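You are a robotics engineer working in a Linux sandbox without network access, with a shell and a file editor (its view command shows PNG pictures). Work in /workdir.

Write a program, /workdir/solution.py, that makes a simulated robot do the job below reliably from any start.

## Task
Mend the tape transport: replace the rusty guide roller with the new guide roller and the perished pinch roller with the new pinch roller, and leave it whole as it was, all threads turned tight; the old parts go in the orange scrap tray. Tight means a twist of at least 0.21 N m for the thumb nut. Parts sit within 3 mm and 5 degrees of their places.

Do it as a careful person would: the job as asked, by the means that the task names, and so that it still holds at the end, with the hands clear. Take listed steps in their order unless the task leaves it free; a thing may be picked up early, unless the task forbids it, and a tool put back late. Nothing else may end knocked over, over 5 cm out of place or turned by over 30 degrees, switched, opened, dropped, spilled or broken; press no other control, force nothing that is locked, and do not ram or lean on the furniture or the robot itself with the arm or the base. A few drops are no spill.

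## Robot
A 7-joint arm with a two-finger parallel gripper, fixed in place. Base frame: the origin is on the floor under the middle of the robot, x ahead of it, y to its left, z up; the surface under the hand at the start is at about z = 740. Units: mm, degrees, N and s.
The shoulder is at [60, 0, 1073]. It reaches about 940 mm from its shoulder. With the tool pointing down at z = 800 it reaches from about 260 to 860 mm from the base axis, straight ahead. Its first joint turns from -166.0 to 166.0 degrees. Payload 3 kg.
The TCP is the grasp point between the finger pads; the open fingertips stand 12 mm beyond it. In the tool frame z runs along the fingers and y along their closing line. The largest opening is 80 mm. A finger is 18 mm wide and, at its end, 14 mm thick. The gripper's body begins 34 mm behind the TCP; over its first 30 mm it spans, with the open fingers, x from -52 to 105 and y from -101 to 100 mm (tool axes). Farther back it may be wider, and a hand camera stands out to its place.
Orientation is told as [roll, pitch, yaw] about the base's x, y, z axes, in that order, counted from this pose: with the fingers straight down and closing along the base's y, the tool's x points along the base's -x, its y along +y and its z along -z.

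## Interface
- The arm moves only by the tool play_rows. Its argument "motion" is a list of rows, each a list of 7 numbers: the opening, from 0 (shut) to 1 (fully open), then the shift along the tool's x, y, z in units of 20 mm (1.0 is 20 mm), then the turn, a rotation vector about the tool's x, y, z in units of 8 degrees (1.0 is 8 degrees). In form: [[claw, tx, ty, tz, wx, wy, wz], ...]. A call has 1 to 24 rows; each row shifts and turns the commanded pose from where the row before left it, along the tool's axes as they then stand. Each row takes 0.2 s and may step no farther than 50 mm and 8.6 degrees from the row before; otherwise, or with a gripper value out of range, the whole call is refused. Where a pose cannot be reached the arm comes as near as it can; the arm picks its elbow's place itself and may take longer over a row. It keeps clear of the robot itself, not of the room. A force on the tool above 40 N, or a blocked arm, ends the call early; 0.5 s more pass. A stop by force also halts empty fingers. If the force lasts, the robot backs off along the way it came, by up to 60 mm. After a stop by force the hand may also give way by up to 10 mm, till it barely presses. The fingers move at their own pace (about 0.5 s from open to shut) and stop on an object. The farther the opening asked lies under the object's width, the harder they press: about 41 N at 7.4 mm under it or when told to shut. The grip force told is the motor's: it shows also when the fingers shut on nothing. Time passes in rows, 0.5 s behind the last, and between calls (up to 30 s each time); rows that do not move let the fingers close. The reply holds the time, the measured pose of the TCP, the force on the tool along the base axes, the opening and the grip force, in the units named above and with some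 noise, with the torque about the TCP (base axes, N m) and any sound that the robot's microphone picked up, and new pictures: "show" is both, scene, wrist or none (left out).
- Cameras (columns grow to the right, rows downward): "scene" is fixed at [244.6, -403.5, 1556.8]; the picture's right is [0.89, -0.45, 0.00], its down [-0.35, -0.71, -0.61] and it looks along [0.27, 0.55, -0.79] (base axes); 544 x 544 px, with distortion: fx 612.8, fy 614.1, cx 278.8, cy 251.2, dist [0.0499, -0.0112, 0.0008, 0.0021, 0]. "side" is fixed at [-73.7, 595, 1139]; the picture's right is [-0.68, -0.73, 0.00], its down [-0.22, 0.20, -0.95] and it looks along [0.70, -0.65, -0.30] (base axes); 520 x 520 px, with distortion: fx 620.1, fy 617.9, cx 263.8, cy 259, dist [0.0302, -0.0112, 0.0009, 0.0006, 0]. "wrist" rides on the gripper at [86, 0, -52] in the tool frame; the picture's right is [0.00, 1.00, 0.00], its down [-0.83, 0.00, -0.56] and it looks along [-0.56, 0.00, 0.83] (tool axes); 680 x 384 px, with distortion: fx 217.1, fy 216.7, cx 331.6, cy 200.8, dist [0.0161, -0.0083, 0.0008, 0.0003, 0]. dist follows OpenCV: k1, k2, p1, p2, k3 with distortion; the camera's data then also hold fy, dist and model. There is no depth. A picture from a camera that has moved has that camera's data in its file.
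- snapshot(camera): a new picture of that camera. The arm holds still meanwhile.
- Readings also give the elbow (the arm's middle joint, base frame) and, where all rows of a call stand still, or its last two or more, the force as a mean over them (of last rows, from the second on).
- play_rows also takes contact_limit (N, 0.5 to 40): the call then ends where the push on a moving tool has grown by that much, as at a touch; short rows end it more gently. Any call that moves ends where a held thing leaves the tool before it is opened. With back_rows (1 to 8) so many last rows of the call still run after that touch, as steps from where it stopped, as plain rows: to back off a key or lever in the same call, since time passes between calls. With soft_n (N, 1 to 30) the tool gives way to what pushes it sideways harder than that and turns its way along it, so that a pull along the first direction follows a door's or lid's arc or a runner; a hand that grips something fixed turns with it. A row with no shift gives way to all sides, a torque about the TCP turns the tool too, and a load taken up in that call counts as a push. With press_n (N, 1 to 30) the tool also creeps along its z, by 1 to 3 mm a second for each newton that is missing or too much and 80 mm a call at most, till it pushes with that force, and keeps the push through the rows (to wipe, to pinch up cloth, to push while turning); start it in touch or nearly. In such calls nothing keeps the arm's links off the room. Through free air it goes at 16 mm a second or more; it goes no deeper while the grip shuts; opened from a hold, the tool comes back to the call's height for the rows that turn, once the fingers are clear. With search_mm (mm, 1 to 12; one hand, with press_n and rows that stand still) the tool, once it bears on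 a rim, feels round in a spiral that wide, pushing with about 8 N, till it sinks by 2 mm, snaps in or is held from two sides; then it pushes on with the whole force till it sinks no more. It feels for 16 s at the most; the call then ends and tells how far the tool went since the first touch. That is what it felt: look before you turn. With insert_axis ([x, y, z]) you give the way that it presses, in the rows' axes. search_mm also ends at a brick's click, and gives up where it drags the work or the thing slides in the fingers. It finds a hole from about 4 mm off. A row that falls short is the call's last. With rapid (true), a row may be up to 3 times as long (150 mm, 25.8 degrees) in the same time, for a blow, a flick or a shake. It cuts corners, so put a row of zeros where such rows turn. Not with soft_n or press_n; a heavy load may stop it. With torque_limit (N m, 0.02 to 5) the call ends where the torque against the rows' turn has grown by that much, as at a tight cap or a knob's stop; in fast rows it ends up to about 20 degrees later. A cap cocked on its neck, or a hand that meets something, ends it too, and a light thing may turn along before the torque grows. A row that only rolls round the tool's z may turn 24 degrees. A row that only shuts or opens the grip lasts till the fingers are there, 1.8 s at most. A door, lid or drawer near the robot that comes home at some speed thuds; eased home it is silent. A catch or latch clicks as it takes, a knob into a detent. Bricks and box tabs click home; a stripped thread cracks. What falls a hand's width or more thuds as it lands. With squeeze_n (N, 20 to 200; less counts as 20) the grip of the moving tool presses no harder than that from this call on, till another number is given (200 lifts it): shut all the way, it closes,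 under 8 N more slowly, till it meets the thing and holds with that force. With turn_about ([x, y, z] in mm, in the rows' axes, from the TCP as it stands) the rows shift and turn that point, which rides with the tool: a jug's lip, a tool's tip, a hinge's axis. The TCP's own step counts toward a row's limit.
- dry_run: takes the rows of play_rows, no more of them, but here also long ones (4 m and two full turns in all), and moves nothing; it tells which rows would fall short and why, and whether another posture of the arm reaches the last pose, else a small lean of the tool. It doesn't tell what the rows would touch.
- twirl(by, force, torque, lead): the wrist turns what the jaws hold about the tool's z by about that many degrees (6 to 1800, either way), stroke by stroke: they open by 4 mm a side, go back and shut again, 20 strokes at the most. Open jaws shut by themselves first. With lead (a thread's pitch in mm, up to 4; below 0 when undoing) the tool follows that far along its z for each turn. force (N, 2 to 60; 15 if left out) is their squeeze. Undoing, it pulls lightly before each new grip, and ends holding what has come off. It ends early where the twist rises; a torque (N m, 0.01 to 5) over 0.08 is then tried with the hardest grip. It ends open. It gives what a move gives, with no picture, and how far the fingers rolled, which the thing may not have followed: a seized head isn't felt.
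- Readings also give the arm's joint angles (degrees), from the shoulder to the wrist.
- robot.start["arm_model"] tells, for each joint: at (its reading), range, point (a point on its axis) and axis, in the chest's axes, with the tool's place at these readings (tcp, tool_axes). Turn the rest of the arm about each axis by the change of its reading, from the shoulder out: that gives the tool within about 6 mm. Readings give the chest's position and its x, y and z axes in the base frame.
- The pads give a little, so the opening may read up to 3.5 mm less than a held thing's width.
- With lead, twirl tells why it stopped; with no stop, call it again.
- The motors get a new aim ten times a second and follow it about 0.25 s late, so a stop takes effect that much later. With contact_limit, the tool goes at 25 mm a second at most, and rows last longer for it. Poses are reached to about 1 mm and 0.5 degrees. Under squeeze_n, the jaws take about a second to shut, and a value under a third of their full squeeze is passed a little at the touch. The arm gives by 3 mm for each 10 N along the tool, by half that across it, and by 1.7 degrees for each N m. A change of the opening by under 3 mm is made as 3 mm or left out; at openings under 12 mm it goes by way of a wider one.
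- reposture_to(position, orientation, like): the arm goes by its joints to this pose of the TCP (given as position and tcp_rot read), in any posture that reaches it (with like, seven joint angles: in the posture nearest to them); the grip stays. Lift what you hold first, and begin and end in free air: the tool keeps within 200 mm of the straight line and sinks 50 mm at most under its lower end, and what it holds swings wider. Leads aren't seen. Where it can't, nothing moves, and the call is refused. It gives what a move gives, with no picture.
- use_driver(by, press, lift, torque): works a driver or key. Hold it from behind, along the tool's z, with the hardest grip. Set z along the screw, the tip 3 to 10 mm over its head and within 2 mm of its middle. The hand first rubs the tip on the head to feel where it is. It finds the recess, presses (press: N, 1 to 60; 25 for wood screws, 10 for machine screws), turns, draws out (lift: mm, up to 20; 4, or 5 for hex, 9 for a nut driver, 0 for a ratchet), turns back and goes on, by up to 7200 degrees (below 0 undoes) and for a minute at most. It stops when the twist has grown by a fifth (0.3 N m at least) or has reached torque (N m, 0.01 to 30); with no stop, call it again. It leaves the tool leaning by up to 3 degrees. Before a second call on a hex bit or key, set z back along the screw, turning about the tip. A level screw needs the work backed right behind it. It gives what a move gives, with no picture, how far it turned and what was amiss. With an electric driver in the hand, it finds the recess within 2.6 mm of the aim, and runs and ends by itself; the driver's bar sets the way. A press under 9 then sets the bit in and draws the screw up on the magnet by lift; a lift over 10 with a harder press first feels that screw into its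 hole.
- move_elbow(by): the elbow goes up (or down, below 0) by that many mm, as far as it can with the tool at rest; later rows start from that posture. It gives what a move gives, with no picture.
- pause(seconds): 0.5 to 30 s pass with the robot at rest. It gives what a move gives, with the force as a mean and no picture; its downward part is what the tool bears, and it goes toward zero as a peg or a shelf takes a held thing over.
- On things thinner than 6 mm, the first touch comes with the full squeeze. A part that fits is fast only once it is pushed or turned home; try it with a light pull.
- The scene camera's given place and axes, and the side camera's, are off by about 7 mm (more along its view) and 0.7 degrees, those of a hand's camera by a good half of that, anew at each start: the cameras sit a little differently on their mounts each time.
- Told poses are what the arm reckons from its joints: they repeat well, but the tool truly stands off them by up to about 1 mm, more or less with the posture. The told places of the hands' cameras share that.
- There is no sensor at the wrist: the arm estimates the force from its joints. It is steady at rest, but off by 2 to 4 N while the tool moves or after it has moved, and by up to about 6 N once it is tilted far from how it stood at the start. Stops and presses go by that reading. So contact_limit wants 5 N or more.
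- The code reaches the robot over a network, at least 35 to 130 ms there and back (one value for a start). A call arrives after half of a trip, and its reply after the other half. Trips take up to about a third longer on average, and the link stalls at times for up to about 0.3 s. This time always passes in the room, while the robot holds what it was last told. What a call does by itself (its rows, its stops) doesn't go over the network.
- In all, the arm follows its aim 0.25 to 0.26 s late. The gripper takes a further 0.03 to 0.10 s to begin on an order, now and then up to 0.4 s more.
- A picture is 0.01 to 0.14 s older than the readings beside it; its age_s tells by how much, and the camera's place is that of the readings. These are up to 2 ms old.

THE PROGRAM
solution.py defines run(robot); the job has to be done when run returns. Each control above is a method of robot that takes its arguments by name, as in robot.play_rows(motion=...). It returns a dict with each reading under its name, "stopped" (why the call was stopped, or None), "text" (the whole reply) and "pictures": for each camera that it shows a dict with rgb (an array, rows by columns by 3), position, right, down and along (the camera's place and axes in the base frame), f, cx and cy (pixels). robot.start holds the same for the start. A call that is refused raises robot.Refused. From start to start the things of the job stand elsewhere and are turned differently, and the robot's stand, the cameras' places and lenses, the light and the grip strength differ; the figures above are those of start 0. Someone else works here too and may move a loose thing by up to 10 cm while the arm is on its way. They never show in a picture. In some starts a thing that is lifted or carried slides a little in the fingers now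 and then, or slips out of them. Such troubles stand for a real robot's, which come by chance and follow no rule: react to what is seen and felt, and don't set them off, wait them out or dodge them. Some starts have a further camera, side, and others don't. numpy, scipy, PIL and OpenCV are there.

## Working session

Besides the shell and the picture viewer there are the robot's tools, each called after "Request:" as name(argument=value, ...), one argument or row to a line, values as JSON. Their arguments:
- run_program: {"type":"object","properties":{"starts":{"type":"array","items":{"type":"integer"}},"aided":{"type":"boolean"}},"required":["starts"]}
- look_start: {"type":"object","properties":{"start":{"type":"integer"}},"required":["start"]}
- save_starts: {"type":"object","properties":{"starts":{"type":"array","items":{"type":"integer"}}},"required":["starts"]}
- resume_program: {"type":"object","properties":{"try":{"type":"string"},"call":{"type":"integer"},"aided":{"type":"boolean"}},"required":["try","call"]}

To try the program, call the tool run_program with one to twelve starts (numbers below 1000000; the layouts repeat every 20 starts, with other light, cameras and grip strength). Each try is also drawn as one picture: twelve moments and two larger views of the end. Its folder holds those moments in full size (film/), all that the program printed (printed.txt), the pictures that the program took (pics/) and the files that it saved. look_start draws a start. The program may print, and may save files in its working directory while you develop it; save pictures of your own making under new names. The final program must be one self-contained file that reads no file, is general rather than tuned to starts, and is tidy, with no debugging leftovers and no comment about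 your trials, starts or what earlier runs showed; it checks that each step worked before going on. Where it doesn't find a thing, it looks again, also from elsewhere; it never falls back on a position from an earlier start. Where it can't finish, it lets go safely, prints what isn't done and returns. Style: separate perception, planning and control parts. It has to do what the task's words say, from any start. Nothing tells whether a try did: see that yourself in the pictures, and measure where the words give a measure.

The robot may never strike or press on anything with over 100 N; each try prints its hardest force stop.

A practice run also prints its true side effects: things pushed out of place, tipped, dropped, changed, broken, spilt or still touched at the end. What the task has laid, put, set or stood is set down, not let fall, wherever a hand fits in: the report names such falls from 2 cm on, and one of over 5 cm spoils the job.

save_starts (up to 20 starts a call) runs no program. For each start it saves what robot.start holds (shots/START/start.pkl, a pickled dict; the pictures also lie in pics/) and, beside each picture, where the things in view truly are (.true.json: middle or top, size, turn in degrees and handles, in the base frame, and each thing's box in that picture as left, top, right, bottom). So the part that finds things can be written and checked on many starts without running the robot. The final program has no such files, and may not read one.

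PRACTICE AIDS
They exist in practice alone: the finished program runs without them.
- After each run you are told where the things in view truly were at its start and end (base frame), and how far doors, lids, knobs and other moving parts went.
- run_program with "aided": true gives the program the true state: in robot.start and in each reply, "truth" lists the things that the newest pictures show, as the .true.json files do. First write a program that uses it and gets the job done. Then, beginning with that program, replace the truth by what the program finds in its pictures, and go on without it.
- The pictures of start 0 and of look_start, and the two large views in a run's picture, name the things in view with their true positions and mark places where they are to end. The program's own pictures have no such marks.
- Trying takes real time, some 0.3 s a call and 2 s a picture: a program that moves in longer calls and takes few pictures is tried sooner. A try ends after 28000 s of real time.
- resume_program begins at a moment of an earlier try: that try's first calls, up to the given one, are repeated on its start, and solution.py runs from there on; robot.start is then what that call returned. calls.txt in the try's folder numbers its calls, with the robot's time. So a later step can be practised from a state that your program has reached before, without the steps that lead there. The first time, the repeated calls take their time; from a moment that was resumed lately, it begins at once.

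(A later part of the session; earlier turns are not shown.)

```bash
cd /workdir; cat src/70_arm.py src/60_plan.py
```

```text
# ======================================================================================
# Control
# ======================================================================================

SQUEEZE = 40.0      # on the nut the pads slip at this grip before the thread is harmed
TOUCH = 8.0         # the push that counts as a touch


class Mishap(Exception):
    """A step didn't go as planned, and may be tried again."""


class Dropped(Mishap):
    """The part that was held is no longer in the fingers."""


class Stuck(Exception):
    """The job can't be finished."""


def row_between(start, goal, claw):
    step = inverse(start) @ goal
    return [round(float(value), 6) for value in (claw, *(step[:3, 3] / 20), *(turn_vector(step[:3, :3]) / 8))]


class Arm:
    """Moves the tool through poses, and keeps track of its commanded pose and of what it holds."""

    def __init__(self, robot):
        self.robot, self.reply = robot, robot.start
        self.aim = self.pose
        self.claw = min(1.0, self.opening / FULL_OPENING)
        self.part = None        # the part in the fingers
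        self.gripped = None     # its pose in the tool's frame when it was taken
        self.held = None        # and as last seen

    @property
    def pose(self):
        rotation = Rotation.from_euler("xyz", self.reply["tcp_rot"], degrees=True).as_matrix()
        return frame(self.reply["position"], rotation @ TOOL_DOWN)

    @property
    def opening(self):
        return self.reply["grip_width"]

    @property
    def twist(self):
        """The torque with which the hand tightens a right-hand thread under it."""
        return self.reply["torque"][2]

    def follow(self, poses, **limits):
        """Play a row to each pose; return whether the end was reached without a stop."""
        for first in range(0, len(poses), 24):
            chunk = [self.aim] + poses[first:first + 24]
            rows = [row_between(a, b, self.claw) for a, b in zip(chunk, chunk[1:])]
            self.reply = self.robot.play_rows(motion=rows, squeeze_n=SQUEEZE, **limits)
            reason = self.reply["stopped"] or ""
            stopped = reason or np.linalg.norm(self.pose[:3, 3] - chunk[-1][:3, 3]) > 8
            self.aim = self.pose if stopped else chunk[-1]
            if self.part is not None and (self.opening < 3 or "left the tool" in reason):
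                raise Dropped(f"the {self.part.name} left the fingers")
            if stopped:
                return False
        return True

    def pass_through(self, corners, step):
        """Move freely through some poses, with a halt wherever the way bends sharply."""
        poses, last, way = [], self.aim, np.zeros(3)
        for corner in corners:
            shift = corner[:3, 3] - last[:3, 3]
            if np.linalg.norm(shift) > 4:
                if way.any() and angle_between(way, shift) > 50:
                    poses.append(last)
                way = shift
            poses += straight(last, corner, step)
            last = corner
        if not self.follow(poses):
            raise Mishap("the arm was stopped on its way")

    def shift(self, step):
        self.pass_through([shifted(self.aim, step)], 15.0)

    def feel(self, height, step=4.0, touch=TOUCH):
        """Move straight up or down by a height, or until a touch; return whether nothing was touched."""
        return self.follow(straight(self.aim, raised(self.aim, height), step), contact_limit=touch)

    def home_in(self, goal, actual):
        """Take out most of the error between where the tool was seen to be and its goal."""
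        self.aim = nudged(self.aim, 0.75 * difference(actual, self.aim))
        self.pass_through([goal], 10.0)

    def settle(self, goal):
        """Make up for it if the arm has stopped short of a pose."""
        for _ in range(2):
            error = difference(self.pose, goal)
            if np.linalg.norm(error[:3]) < 1.0 and np.linalg.norm(error[3:]) < 0.7:
                break
            self.home_in(goal, self.pose)

    def roll(self, angle, lift, **limits):
        """Turn about the tool's own axis by a yaw, rising by lift on the way."""
        count = int(np.ceil(abs(angle) / 23.5))
        poses = [self.aim @ frame([0, 0, -lift * share], about_z(-angle * share))
                 for share in np.arange(1, count + 1) / count]
        return self.follow(poses, **limits)

    def open(self, opening):
        self.part = self.held = None
        self.claw = min(1.0, opening / FULL_OPENING)
        if abs(self.opening - opening) > 2:
            self.follow([self.aim])

    def shut(self):
        self.claw = 0.0
        self.follow([self.aim])

    def hold(self, part, held):
        self.part, self.gripped, self.held = part, held, held

    def reaches(self, goal):
        """Whether the arm can go to a pose from where it is."""
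        if tilt_of(goal) > 178 and NEAREST < np.hypot(*goal[:2, 3]) < FARTHEST - 40:
            return True
        above = [raised(pose, 50.0) for pose in sweep(self.aim, goal, 60.0)]
        poses = [self.aim] + above[::1 + len(above) // 20] + [above[-1], goal]
        reply = self.robot.dry_run(motion=[row_between(a, b, self.claw) for a, b in zip(poses, poses[1:])])
        return "short" not in reply["text"]


# ======================================================================================
# Planning
# ======================================================================================

YAW_WINDOW = (-100.0, 190.0)    # the hand's yaws, counted from its bearing, that the wrist takes freely
NEAREST, FARTHEST = 330.0, 800.0
TRAVEL_GAP = 14.0               # how far the hand and its load pass from other things
TRAVEL_HEIGHT = 34.0            # and how far above the table
FINGER_PLAY = 10.0              # how much wider than a part the fingers open
MOST_SKEW = 9.0                 # a part that sits more askew in the fingers is taken afresh
STROKE_START, STROKE = -80.0, 240.0     # the yaw from which the nut is undone, and by how much at a time
STROKE_LEAD = PITCH * STROKE / 360
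ATTEMPTS = 10


class Obstacles:
    """The things of a scene, other than the one that is handled, as a cloud of points."""

    def __init__(self, scene, handled=None):
        self.table, self.blocked = scene.table, scene.blocked
        self.points = np.concatenate([place(pose, shape.hull) for shape, pose in scene.poses.items()
                                      if shape is not handled])

    def gap(self, shape, pose, most=20.0):
        """The distance from a shape to the nearest thing, the table apart."""
        local = place(inverse(pose), self.points)
        low, high = shape.bounds
        near = local[((local > low - most) & (local < high + most)).all(1)]
        return float(shape.distance(near).min(initial=most))

    def crowding(self, tool, opening):
        """A cost for how tightly the hand is hemmed in, or was stopped before; infinite where it doesn't fit."""
        stopped = sum(max(1 - flat_distance(tool[:3, 3], other[:3, 3]) / 45, 0)
                      * (40 + 25 * (tool[:3, 1] @ other[:3, 1]) ** 2 + 10 * (tool[:3, 1] @ other[:3, 1]))
                      for other in self.blocked)
        if hand_shape(opening).underside(tool) > self.table + 0.9:
            for margin, cost in ((9, 0.0), (6, 8.0), (4, 25.0), (2, 70.0)):
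                if self.gap(hand_shape(opening, margin), tool, 2.0) > 0.7:
                    return cost + stopped
        return np.inf

    def lowest_clear(self, tool, loads, height):
        """The least height, from the given one up, at which the tool's loads may travel."""
        def raised_to(z):
            return [(shape, raised(tool, z - tool[2, 3]) @ offset) for shape, offset in loads]

        lowest = min(shape.underside(pose) for shape, pose in raised_to(height))
        height += max(0.0, self.table + TRAVEL_HEIGHT - lowest)
        while min(self.gap(shape, pose) for shape, pose in raised_to(height)) < TRAVEL_GAP:
            height += 4.0
        return height


def wound_yaw(tool):
    """The tool's yaw, counted the way that the wrist is wound."""
    middle = bearing(tool[:3, 3]) + np.mean(YAW_WINDOW)
    return middle + wrap(yaw_of(tool) - middle)


def yaw_cost(tool, present):
    """A cost for the wrist's turn to a pose; infinite outside its window."""
    yaw = wound_yaw(tool)
    within = YAW_WINDOW[0] <= yaw - bearing(tool[:3, 3]) <= YAW_WINDOW[1]
    return 0.04 * abs(yaw - wound_yaw(present)) if within else np.inf


def cheapest(options, extra_cost, usable):
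    """The best of some (cost, tool pose) options that is usable, with an extra cost added to each."""
    waiting = sorted((option for option in options if np.isfinite(option[0])), key=lambda option: -option[0])
    priced = []
    while waiting or priced:
        if priced and (not waiting or priced[-1][0] <= waiting[-1][0]):
            tool = priced.pop()[1]
            if usable(tool):
                return tool
        else:
            cost, tool = waiting.pop()
            cost += extra_cost(tool)
            if np.isfinite(cost):
                priced = sorted(priced + [(cost, tool)], key=lambda option: -option[0])
    return None


def sweep(start, goal, step):
    """Poses from start to goal, both included, that wind the wrist the way that it can go."""
    def numbers(tool):
        lean = turn_vector(about_z(-yaw_of(tool)) @ tool[:3, :3] @ TOOL_DOWN)
        return np.r_[tool[:3, 3], lean, wound_yaw(tool)]

    first, last = numbers(start), numbers(goal)
    change = last - first
    count = int(np.ceil(max(np.linalg.norm(change[:3]) / step, np.linalg.norm(change[3:]) / 15, 1)))
    return [frame(row[:3], about_z(row[6]) @ turn(row[3:6]) @ TOOL_DOWN) for row in np.linspace(first, last, count + 1)]


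def plan_route(start, goal, loads, obstacles):
    """Corners of a way from start to goal: straight up, over whatever is between, and straight down."""
    poses = sweep(start, goal, 20.0)
    clear = [obstacles.lowest_clear(pose, loads, pose[2, 3]) for pose in poses]
    lifts = [height - pose[2, 3] for pose, height in zip(poses, clear)]
    needs = [height if lift > 0 else -np.inf for height, lift in zip(clear, lifts)]
    route = [raised(pose, max(clear[k], *needs[max(k - 1, 0):k + 2]) - pose[2, 3]) for k, pose in enumerate(poses)]
    return route + [goal]


def viewpoint(point, height, yaw):
    """A tool pose above a point, drawn into the arm's reach; the yaw is counted from its bearing."""
    reach = np.clip(np.hypot(*point[:2]), NEAREST + 30, FARTHEST - 40 - 0.3 * height)
    return tool_pose(reach * heading(bearing(point)) + (point[2] + height) * UP, bearing(point) + yaw)


def looking_yaws(present):
    """The hand's present yaw, counted from its bearing, and one that looks from another side."""
    yaw = float(np.clip(wound_yaw(present) - bearing(present[:3, 3]), *YAW_WINDOW))
    return yaw, yaw + (90 if yaw < np.mean(YAW_WINDOW) else -90)


def sweep_poses(start):
    """High poses from which the whole table can be searched."""
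    height = max(start[2, 3], TABLE + 330)
    return [tool_pose(450 * heading(way) + height * UP, way) for way in (bearing(start[:3, 3]), 0, 45, 80, -45, -80)]


def search_poses(point, scene):
    """(middle, tool pose) pairs for a search that starts over a point and widens to the whole workplace."""
    point = np.array([*point[:2], scene.table])
    around = [place(scene.plate, [x, y, -PLATE_HEIGHT]) for x in (-330, -110, 110, 330) for y in (-120, 70)]
    around.sort(key=lambda middle: flat_distance(middle, point))
    stops = [(point, 0), (point, 120)] + [(middle, 0) for middle in around] + [(middle, 120) for middle in around]
    return [(middle, viewpoint(middle, 150, yaw)) for middle, yaw in stops]


def opening_for(part):
    return part.width + FINGER_PLAY


def grasp_options(part, pose, present):
    """Tool poses that would take a part, with a cost for how badly it would then sit in the fingers."""
    if part.round:
        axis = pose[:3, 2] if tilt_of(pose) > 5 else UP
        top = axis * np.sign(axis[2] + 1e-9)
        yaws = list(range(0, 360, 10)) + [bearing(axis), bearing(axis) + 180]
        points = [(0.0, pose[:3, 3] + part.grip_height * top)]
    else:
        axis = max((side * pose[:3, k] for k in (1, 2) for side in (-1, 1)), key=lambda one: one[2])
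        axis = axis if angle_between(axis, UP) > 2.5 else UP
        yaws = [bearing(pose[:3, 0]), bearing(pose[:3, 0]) + 180]
        points = [(1.5 * abs(x), pose[:3, 3] + part.grip_height * axis + x * pose[:3, 0]) for x in range(-36, 37, 12)]
    for yaw in yaws:
        ahead, across, up = about_z(-yaw) @ axis
        roll, lean = abs(np.degrees(np.arcsin(across))), np.degrees(np.arctan2(ahead, up))
        if roll > (14 if part.round else 50):
            continue
        for pitch in {0.0, -8.0, -14.0} | {np.clip(lean, -35, 35) * share for share in (1 / 3, 2 / 3, 1)}:
            skew = wrap(2 * (pitch - lean)) / 2 if part.reversible else wrap(pitch - lean)
            unrightable = min(abs(wrap(skew + turns - 22)) for turns in ((0, 180) if part.reversible else (0,))) - 30
            cost = (6 * roll + 0.5 * abs(pitch) + min(2 * abs(skew), 30) + 40 * (abs(skew) > MOST_SKEW - 2)
                    + 2 * max(unrightable, 0))
            for offside, point in points:
                for lift in (0, 1, 2, 4, 6):
                    tool = tool_pose(point + lift * UP, yaw, pitch)
                    yield cost + offside + lift * 100 / part.height + yaw_cost(tool, present), tool


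def plan_grasp(part, scene, present, usable):
    obstacles = Obstacles(scene, part.shape)
    return cheapest(grasp_options(part, scene.poses[part.shape], present),
                    lambda tool: obstacles.crowding(tool, opening_for(part)), usable)


def skew_of(part, held):
    """By how much a held part's bore is off the tool's axis."""
    return angle_between(upright(part, held, -UP)[:3, 2], -UP)


def straightened(part, held):
    """A held part's pose without a skew too small to measure well; the mouth of its bore stays put."""
    held = upright(part, held, -UP)
    if skew_of(part, held) > (2.0 if part.round else 0.8):
        return held
    mouth = frame([0, 0, -part.height / 2])
    return frame((held @ mouth)[:3, 3], turn_onto(held[:3, 2], -UP) @ held[:3, :3]) @ inverse(mouth)


def seating_pose(part, held, scene, yaw):
    """The tool pose, at about that yaw, that has the held part on its seat."""
    back = inverse(straightened(part, held))
    spin = wrap(yaw - yaw_of(scene.seat(part) @ back))
    return scene.seat(part) @ frame(rotation=about_z(spin if part.round else 180 * round(spin / 180))) @ back


def plan_seating(part, held, scene, present, usable, yaws):
    obstacles = Obstacles(scene, part.shape)
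    tools = [seating_pose(part, held, scene, yaw) for yaw in yaws]
    return cheapest([(yaw_cost(tool, present), tool) for tool in tools],
                    lambda tool: obstacles.crowding(tool, opening_for(part)), usable)


def righting_lean(part, held):
    """The tool's lean, at yaw 0, in which a held part is best let go so as to come to rest upright."""
    def cost(lean):
        tool = frame(rotation=turn(lean) @ TOOL_DOWN)
        tilt = tilt_of(upright(part, tool @ held))
        drop = part.shape.underside(tool @ held) - hand_shape(opening_for(part), 2).underside(tool) + 1
        return 3 * max(tilt - 25, 0) + 0.2 * tilt + 0.1 * np.abs(lean).sum() + max(drop, 0) + 1e3 * (drop > 17)

    leans = [(0, pitch, 0) for pitch in range(-18, 70, 3)] + [(roll, 0, 0) for roll in range(-42, 43, 6)]
    return turn(min(leans, key=cost))


def standing_pose(part, held, rotation, spot):
    """The tool pose that has the held part over a spot, as low as the part and the hand allow."""
    tool = frame(spot - rotation @ held[:3, 3], rotation)
    lowest = min(part.shape.underside(tool @ held), hand_shape(opening_for(part)).underside(tool) - 1.0)
    return raised(tool, spot[2] - lowest)


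def plan_standing(part, held, lean, spots, scene, present, usable, spot_cost):
    """Where to stand a held part, among some (cost, spot) options."""
    obstacles = Obstacles(scene, part.shape)
    options = []
    for yaw in bearing(scene.plate[:3, 0]) + np.arange(0, 360, 15):
        tool = standing_pose(part, held, about_z(yaw) @ lean @ TOOL_DOWN, np.zeros(3))
        options += [(cost + yaw_cost(shifted(tool, spot), present), shifted(tool, spot)) for cost, spot in spots]

    def extra_cost(tool):
        pose = tool @ held
        cost = spot_cost(pose)
        if not np.isfinite(cost) or obstacles.gap(part.shape, raised(pose, 7.0), 8.0) < 4:
            return np.inf
        return cost + obstacles.crowding(tool, opening_for(part))

    return cheapest(options, extra_cost, usable)


def plan_setting_aside(part, held, scene, table, present, usable):
    """Stand a part on bare table, away from the table's edges and from other things."""
    spots = [(0.15 * flat_distance(spot, present[:3, 3]), spot) for spot in table.spots(25 + part.width / 2)
             if NEAREST + 10 < np.hypot(*spot[:2]) < FARTHEST - 80]
    spots = sorted(spots, key=lambda option: option[0])[:250]

    others = np.array([pose[:3, 3] for pose in scene.poses.values()])

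    def spot_cost(pose):
        room = table.room(place(pose, part.shape.hull[::5])).min()
        nearest = part.shape.distance(place(inverse(pose), others)).min()
        return 1.5 * max(45 - room, 0) + max(55 - nearest, 0) if room >= 20 else np.inf

    return plan_standing(part, held, righting_lean(part, held), spots, scene, present, usable, spot_cost)


def plan_scrapping(part, held, scene, present, usable):
    """Stand a roller toward one end of the tray, which leaves room for the other."""
    spots = [(2 * max(30 - abs(x), 0) + 0.3 * abs(y), place(scene.poses[TRAY], [x, y, TRAY_FLOOR]))
             for x in range(-36, 37, 6) for y in range(-24, 25, 8)]
    others = [scene.poses[old.shape][:3, 3] for old in (OLD_GUIDE, OLD_PINCH)
              if old is not part and scene.is_scrapped(old)]

    def spot_cost(pose):
        return sum(2 * max(55 - flat_distance(pose[:3, 3], other), 0) for other in others)

    return plan_standing(part, held, np.eye(3), spots, scene, present, usable, spot_cost)
```

```bash
cd /workdir; cat src/10_geometry.py src/30_models.py src/50_scene.py src/55_eyes.py
```

```text
"""Mend the tape transport: swap both rollers, refit the bridge and tighten the thumb nut.

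Lengths are in mm, angles in degrees, forces in N. Poses are 4 x 4 matrices.
The file has five parts: geometry, models of the things, perception, planning and control;
the job itself comes last.
"""
from collections import namedtuple
from copy import copy
from dataclasses import dataclass, replace
from functools import cached_property, lru_cache

import cv2
import numpy as np
from scipy.optimize import least_squares
from scipy.spatial.transform import Rotation

# ======================================================================================
# Geometry
# ======================================================================================

UP = np.array([0.0, 0.0, 1.0])
TOOL_DOWN = np.diag([-1.0, 1.0, -1.0])


def frame(position=(0, 0, 0), rotation=None):
    pose = np.eye(4)
    pose[:3, 3] = position
    if rotation is not None:
        pose[:3, :3] = rotation
    return pose


def turn(vector):
    """The rotation matrix of a rotation vector in degrees."""
    return cv2.Rodrigues(np.radians(np.asarray(vector, float)))[0]


def turn_vector(rotation):
    return Rotation.from_matrix(rotation).as_rotvec(degrees=True)


def about_z(angle):
    return turn([0, 0, angle])


def inverse(pose):
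    return frame(-pose[:3, :3].T @ pose[:3, 3], pose[:3, :3].T)


def place(pose, points):
    return np.asarray(points, float) @ pose[:3, :3].T + pose[:3, 3]


def shifted(pose, step):
    return frame(pose[:3, 3] + step, pose[:3, :3])


def raised(pose, height):
    return shifted(pose, height * UP)


def unit(vectors):
    return vectors / np.maximum(np.linalg.norm(vectors, axis=-1, keepdims=True), 1e-9)


def wrap(angle):
    return (angle + 180.0) % 360.0 - 180.0


def bearing(vector):
    return float(np.degrees(np.arctan2(vector[1], vector[0])))


def heading(angle):
    return about_z(angle)[:, 0]


def angle_between(a, b):
    return float(np.degrees(np.arccos(np.clip(unit(a) @ unit(b), -1, 1))))


def turn_onto(a, b):
    """The smallest rotation that takes direction a to direction b."""
    axis = np.cross(a, b)
    if np.linalg.norm(axis) < 1e-9:
        axis = np.cross(a, [0.6, 0.8, 0.001])
    return turn(unit(axis) * angle_between(a, b))


def tilt_of(pose):
    return angle_between(pose[:3, 2], UP)


def level(pose):
    """The pose turned upright."""
    return frame(pose[:3, 3], turn_onto(pose[:3, 2], UP) @ pose[:3, :3])


def flat_distance(a, b):
    return float(np.hypot(a[0] - b[0], a[1] - b[1]))


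def tool_pose(position, yaw, pitch=0.0):
    """The tool pointing down; at yaw 0 the camera is on its -x side, and pitch raises it."""
    return frame(position, about_z(yaw) @ turn([0, pitch, 0]) @ TOOL_DOWN)


def yaw_of(tool):
    return bearing(tool[:3, 1]) - 90.0


def nudged(pose, change):
    """The pose after a shift and a turn about its own origin, both in the outer axes."""
    return frame(pose[:3, 3] + change[:3], turn(change[3:]) @ pose[:3, :3])


def difference(pose, origin):
    """The nudge that takes origin to pose."""
    return np.r_[pose[:3, 3] - origin[:3, 3], turn_vector(pose[:3, :3] @ origin[:3, :3].T)]


def straight(start, goal, step, turn_step=8.0):
    """Evenly spaced poses that lead from start, left out, to goal."""
    change = difference(goal, start)
    count = int(np.ceil(max(np.linalg.norm(change[:3]) / step, np.linalg.norm(change[3:]) / turn_step, 1)))
    return [nudged(start, change * (k + 1) / count) for k in range(count)]


# A material is a range of brightness, of red against green and of blue against green.
RED = ((2.8, 5.6), (0.68, 3.0), (-0.45, 0.35))
ORANGE = ((2.8, 5.6), (0.42, 1.6), (-1.9, -0.4))
BRASS = ((3.1, 5.6), (0.02, 0.47), (-1.4, -0.48))
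WOOD = ((3.9, 5.6), (0.06, 0.40), (-0.65, -0.22))
BLACK = ((0.0, 4.25), (-0.13, 0.15), (-0.24, 0.15))
BROWN = ((3.1, 4.8), (0.08, 0.38), (-0.45, -0.10))
RUST = ((2.8, 4.8), (0.36, 0.74), (-0.65, -0.14))
STEEL = ((3.9, 5.7), (-0.10, 0.17), (-0.24, 0.12))

# The plate's frame lies in the middle of its top; y points from the rollers to the heads.
PLATE_HEIGHT, BOARD_HEIGHT, TRAY_FLOOR = 22.0, 9.0, 4.0
GUIDE_PIN, POST, PINCH_PIN, CAPSTAN = (-46.0, -34.0), (0.0, -34.0), (46.0, -34.0), (58.3, -9.7)
PIN_TOP, STUD_TOP, PITCH = 46.0, 53.0, 1.0
NUT_RISE = 5.5      # how far above its seat the nut leaves its thread
TABLE = 740.0


def plate_shape():
    block = Box([-75, 27.85, 0], [35, 61.05, 5.2], cue=DARKER)
    solids = [Box([-119, -74, -PLATE_HEIGHT], [119, 74, 0]), block]
    solids += [Box([x - 12, 31, 0], [x + 12, 57, 30]) for x in (-56, -20, 16)]
    solids += [Cylinder(8.5, 0, 37, at=POST), Cylinder(3, 37, STUD_TOP, at=POST),
               Cylinder(3.5, 0, 37, at=CAPSTAN), Cylinder(7, 0, 4, at=CAPSTAN)]
    for pin in (GUIDE_PIN, PINCH_PIN):
        solids += [Cylinder(6, 0, 12, at=pin), Cylinder(3, 12, PIN_TOP, at=pin)]
    marks = rectangle(np.array([0, 0, 0.35]), 238.5, 148.4, ANY, spacing=4.0, corner=8.0)
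    for x, y, length in ((-46, -66, 29.8), (46, -66, 29.8), (80.2, 44, 39.8)):
        marks += rectangle(np.array([x, y, 0.5]), length, 8.9, DARKER, spacing=2.0)
    return Shape("plate", solids, marks, [block])


def tray_shape():
    walls = [Box([-65, y, 0], [65, y + 4, 30], ORANGE) for y in (-55, 51)]
    walls += [Box([x, -55, 0], [x + 4, 55, 30], ORANGE) for x in (-65, 61)]
    return Shape("scrap tray", walls + [Box([-65, -55, 0], [65, 55, TRAY_FLOOR], ORANGE)],
                 outlined=[Box([-65, -55, 0], [65, 55, 30], cue=REDDER)])


def board_shape():
    """The board's outline doesn't tell which way round it lies, so pegs are allowed for both ways."""
    wood = Box([-65, -50, 0], [65, 50, BOARD_HEIGHT], WOOD, YELLOWER)
    pegs = [Cylinder(3, BOARD_HEIGHT, 21, at=(side * x, side * 10)) for side in (-1, 1) for x in (-34, 30)]
    return Shape("roller board", [wood] + pegs, outlined=[wood])


def bore(radius, half_height, x=0.0):
    return [hole(radius, np.array([x, 0, side * half_height]), side * UP) for side in (-1, 1)]


def guide_shape(name, flanges, waist):
    return Shape(name, [Cylinder(15.5, 9, 12, flanges), Cylinder(15.5, -12, -9, flanges),
                        Cylinder(12, -9, 9, waist, rims=False)], bore(3.2, 12))


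def pinch_shape(name, material, cue):
    return Shape(name, [Cylinder(20, -10, 10, material, cue=cue),
                        Cylinder(9, -12, 12, BRASS, cue=YELLOWER)], bore(3.05, 12))


def nut_shape():
    return Shape("thumb nut", [Cylinder(13.8, -2.5, 7.5, BRASS), Cylinder(7, -7.5, -2.5, BRASS)], bore(3.05, 7.5))


def bridge_shape():
    return Shape("roller bridge", [Box([-56, -9, -4], [56, 9, 4], RED, REDDER)],
                 [mark for x in (-46, 0, 46) for mark in bore(3.5, 4, x)])


@dataclass(frozen=True, eq=False)
class Part:
    """A part of the transport. Its frame lies in its middle, with z along its bore."""
    shape: Shape
    material: tuple
    width: float
    height: float
    grip_height: float      # how far above its middle the TCP takes it
    seat: np.ndarray        # its place in the plate's frame
    pin_top: float          # the height over the plate of the pin that it goes on
    round: bool = True
    reversible: bool = True

    @property
    def name(self):
        return self.shape.name


def upright(part, pose, up=UP):
    """The pose, named so that the part's z points upward if it looks the same either way up."""
    if part.reversible and pose[:3, 2] @ up < 0:
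        return pose @ np.diag([1.0, -1.0, -1.0, 1.0])
    return pose


SUPPORTS = PLATE, TRAY, BOARD = plate_shape(), tray_shape(), board_shape()
LEAFLET = Shape("leaflet", [Box([-215, 180, -PLATE_HEIGHT], [215, 380, 250])])

NEW_GUIDE = Part(guide_shape("new guide roller", STEEL, None), STEEL, 31, 24, 8.0,
                 frame([*GUIDE_PIN, 24]), PIN_TOP)
NEW_PINCH = Part(pinch_shape("new pinch roller", BLACK, DARKER), BLACK, 40, 24, 4.0,
                 frame([*PINCH_PIN, 24]), PIN_TOP)
OLD_GUIDE = replace(NEW_GUIDE, shape=guide_shape("rusty guide roller", RUST, RUST), material=RUST)
OLD_PINCH = replace(NEW_PINCH, shape=pinch_shape("perished pinch roller", BROWN, ANY), material=BROWN)
BRIDGE = Part(bridge_shape(), RED, 18, 8, 9.2, frame([*POST, 41]), STUD_TOP, round=False)
NUT = Part(nut_shape(), BRASS, 28, 15, 6.3, frame([*POST, 52.5]), STUD_TOP, reversible=False)
PARTS = (NEW_GUIDE, NEW_PINCH, OLD_GUIDE, OLD_PINCH, BRIDGE, NUT)


def assembly_shape():
    """The plate as it is found, with the rollers, the bridge and the nut on it."""
    x, y = POST
    bridge = Box([x - 56, y - 9, 37], [x + 56, y + 9, 45], RED, REDDER)
    nut = Cylinder(13.8, 50, 60, BRASS, POST, YELLOWER)
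    rollers = [Cylinder(15.5, 12, 36, at=GUIDE_PIN), Cylinder(20, 14, 34, at=PINCH_PIN)]
    return Shape("tape transport", PLATE.solids + rollers + [bridge, nut], PLATE.outlines, [bridge, nut])


ASSEMBLY = assembly_shape()

# The hand, in the tool's frame.
FULL_OPENING, FINGERTIP = 80.0, 11.8
CAMERA_MOUNT = frame([86.3, 0, -51.4], turn_onto(UP, np.array([-0.562, 0, 0.8271])) @ about_z(90))


def finger_boxes(opening, margin):
    boxes = []
    for thickness, low, high in ((14, -8, FINGERTIP), (24, -40, -8)):
        near, far = opening / 2, opening / 2 + thickness + margin
        boxes += [Box([-9.5 - margin, a, low], [9.5 + margin, b, high]) for a, b in ((near, far), (-far, -near))]
    return boxes


def finger_shape(opening):
    return Shape("fingers", finger_boxes(opening, 0))


@lru_cache(maxsize=None)
def hand_shape(opening, margin=0):
    """The fingers, the gripper's body, its camera and the wrist, widened by a margin."""
    body = [([-52, -101, -110], [52, 101, -34]), ([0, -32, -110], [110, 32, -34]),
            ([-65, -65, -260], [65, 65, -110])]
    return Shape("hand", finger_boxes(opening, margin)
                 + [Box(np.subtract(low, margin), np.add(high, margin)) for low, high in body])


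def pad_shape(opening):
    """The outlines of the dark finger pads, which tell where the hand's camera sits."""
    marks = []
    for side in (-1, 1):
        inner, outer = side * (opening / 2 + 1), side * (opening / 2 + 9.2)
        front, sideways = np.array([1.0, 0, 0]), np.array([0.0, side, 0])
        marks += [Mark(along([9.24, outer, -6], [9.24, outer, 8], 1), sideways, front, DARKER),
                  Mark(along([8, outer, -5.6], [-8, outer, -5.6], 1), sideways, -UP, DARKER),
                  Mark(along([9.24, inner, 8.8], [9.24, outer, 8.8], 1), UP, front, DARKER),
                  Mark(along([-9.8, inner, -5.6], [-9.8, outer - side, -5.6], 1), -front, -UP, DARKER)]
    return Shape("pads", [], marks)


class Scene:
    """Where the things on the table are believed to be."""

    def __init__(self, plate):
        self.table = plate[2, 3] - PLATE_HEIGHT
        self.poses = {PLATE: plate, LEAFLET: plate}
        self.lost = {}          # for parts whose place is in doubt: where they were last known to be
        self.blocked = []       # tool poses that the hand couldn't get to in the present step
        for part in (OLD_GUIDE, OLD_PINCH, BRIDGE, NUT):
            self.poses[part.shape] = self.seat(part)

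    @property
    def plate(self):
        return self.poses[PLATE]

    def seat(self, part):
        return self.plate @ part.seat

    def move(self, shape, pose):
        """Note a thing's new pose; parts on the plate or in the tray go along with these."""
        if shape in (PLATE, TRAY) and shape in self.poses:
            step = pose @ inverse(self.poses[shape])
            for part in PARTS:
                if self.is_over(part, shape):
                    self.poses[part.shape] = step @ self.poses[part.shape]
        self.poses[shape] = pose

    def lose(self, part):
        self.lost.setdefault(part, self.poses.pop(part.shape)[:3, 3])

    def is_over(self, part, shape, margin=0.0):
        """Whether the part's middle lies within the thing's outline, widened by a margin."""
        if part.shape not in self.poses or shape not in self.poses:
            return False
        middle = place(inverse(self.poses[shape]), self.poses[part.shape][:3, 3])
        return bool((np.abs(middle[:2]) < shape.bounds[1][:2] + margin).all())

    def floors(self, point, reach):
        """The heights of the level faces within reach of a point."""
        heights = {PLATE: PLATE_HEIGHT, BOARD: BOARD_HEIGHT, TRAY: TRAY_FLOOR}
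        return [self.table] + [self.table + heights[shape] for shape in self.supports_near(point, reach)]

    def supports_near(self, point, reach):
        return [shape for shape in SUPPORTS if shape in self.poses
                and (np.abs(place(inverse(self.poses[shape]), point)[:2]) < shape.bounds[1][:2] + reach).all()]

    def off_seat(self, part):
        """How far a part is from its seat: sideways, upward and by turn."""
        pose = upright(part, inverse(self.seat(part)) @ self.poses[part.shape])
        spin = 0.0 if part.round else abs(wrap(2 * bearing(pose[:3, 0]))) / 2
        return float(np.hypot(*pose[:2, 3])), float(pose[2, 3]), max(tilt_of(pose), spin)

    def is_on_pin(self, part):
        sideways, upward, turned = self.off_seat(part)
        return sideways < 3.5 and turned < 10 and part.seat[2, 3] + upward - part.height / 2 < part.pin_top + 1

    def is_seated(self, part):
        sideways, upward, turned = self.off_seat(part)
        return sideways < 2.5 and abs(upward) < 2.2 and turned < 5

    def is_scrapped(self, part):
        return self.is_over(part, TRAY, -12.0) and self.poses[part.shape][2, 3] < self.table + 36

    def leaves_room(self, part):
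        """Whether a part lies in the tray, and so far to one side that another fits in."""
        if not self.is_scrapped(part):
            return False
        x, y = np.abs(place(inverse(self.poses[TRAY]), self.poses[part.shape][:3, 3])[:2])
        return x + 0.5 * y > 20

    def is_set_aside(self, part):
        return not self.is_over(part, PLATE, 12.0)


class Eyes:
    """Takes pictures with the hand's camera, and brings the scene up to date with the newest one."""

    def __init__(self, robot, arm):
        self.robot, self.arm = robot, arm
        self.scene = self.correction = self.newest = None

    def take(self, camera, correction=None):
        return View(self.robot.snapshot(camera=camera)["pictures"][camera], correction)

    def look(self):
        self.newest = self.take("wrist", self.correction)

    @property
    def view(self):
        """The newest picture, with everything that is known to hide parts of it."""
        view, arm = self.newest, self.arm
        view.in_front = [(shape, pose, -0.5 if shape in SUPPORTS else 1.5) for shape, pose in self.scene.poses.items()]
        view.in_front.append((finger_shape(arm.opening), view.tool, 1.5))
        if arm.part is not None:
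            view.in_front.append((arm.part.shape, view.tool @ arm.held, 1.5))
        return view

    def believe(self, shape, sighting, least):
        """Note where a thing is, if it was seen clearly enough."""
        if sighting is None or sighting.score < least:
            return False
        self.scene.move(shape, sighting.pose)
        return True

    def check_support(self, shape):
        """Find the plate, the tray or the board; return whether the picture shows it."""
        scene, view, least = self.scene, self.view, FAINT if shape is BOARD else SURE
        if shape in scene.poses and self.believe(shape, track_level_thing(shape, scene.poses[shape], view), least):
            return True
        view.in_front = [(other, *rest) for other, *rest in view.in_front
                         if not any(other is part.shape and scene.is_over(part, shape) for part in PARTS)]
        found = find_plate(scene.plate, view) if shape is PLATE else find_level_thing(shape, view, scene.table)
        return self.believe(shape, found, least)

    def check_part(self, part):
        """Find a part where it is believed to be; return whether the picture shows it there."""
        scene, view = self.scene, self.view
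        if scene.is_on_pin(part):
            return self.believe(part.shape, track_on_pin(part, scene.seat(part), view), FAINT)
        expected = scene.poses[part.shape]
        sighting = track_part(part, expected, view)
        sighting = rested(part, sighting, view, scene.floors(sighting.pose[:3, 3], 15))
        foreseen = part not in scene.lost and np.linalg.norm(difference(sighting.pose, expected)[:3]) < 3
        return self.believe(part.shape, sighting, FAINT if foreseen else SURE)

    def search(self, part, middle, reach, least=SURE):
        """Find a part anywhere within reach of a point; it counts as lost until a second picture bears that out."""
        floors = self.scene.floors(middle, reach)
        return self.believe(part.shape, find_part(part, self.view, middle, reach, floors), least)

    def check_around(self, point, handled):
        """Make sure of the things that the hand comes near to at a point; return the supports that are missing."""
        scene = self.scene
        missing = [shape for shape in scene.supports_near(point, 45) if not self.check_support(shape)]
        for part in PARTS:
            pose = scene.poses.get(part.shape)
            if part is handled or pose is None or scene.is_on_pin(part) or flat_distance(pose[:3, 3], point) > 75:
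                continue
            if visible_share(self.view, part.shape, pose) > 0.8 and not self.check_part(part):
                scene.lose(part)
                self.search(part, pose[:3, 3], 110)
        return missing

    def check_held(self):
        """Measure how the part sits in the fingers; return whether the picture shows that."""
        sighting = find_held(self.arm.part, self.view, self.arm.held)
        if sighting.score >= FAINT:
            self.arm.held = anchored(sighting.pose, self.arm.gripped)
        return sighting.score >= FAINT
```

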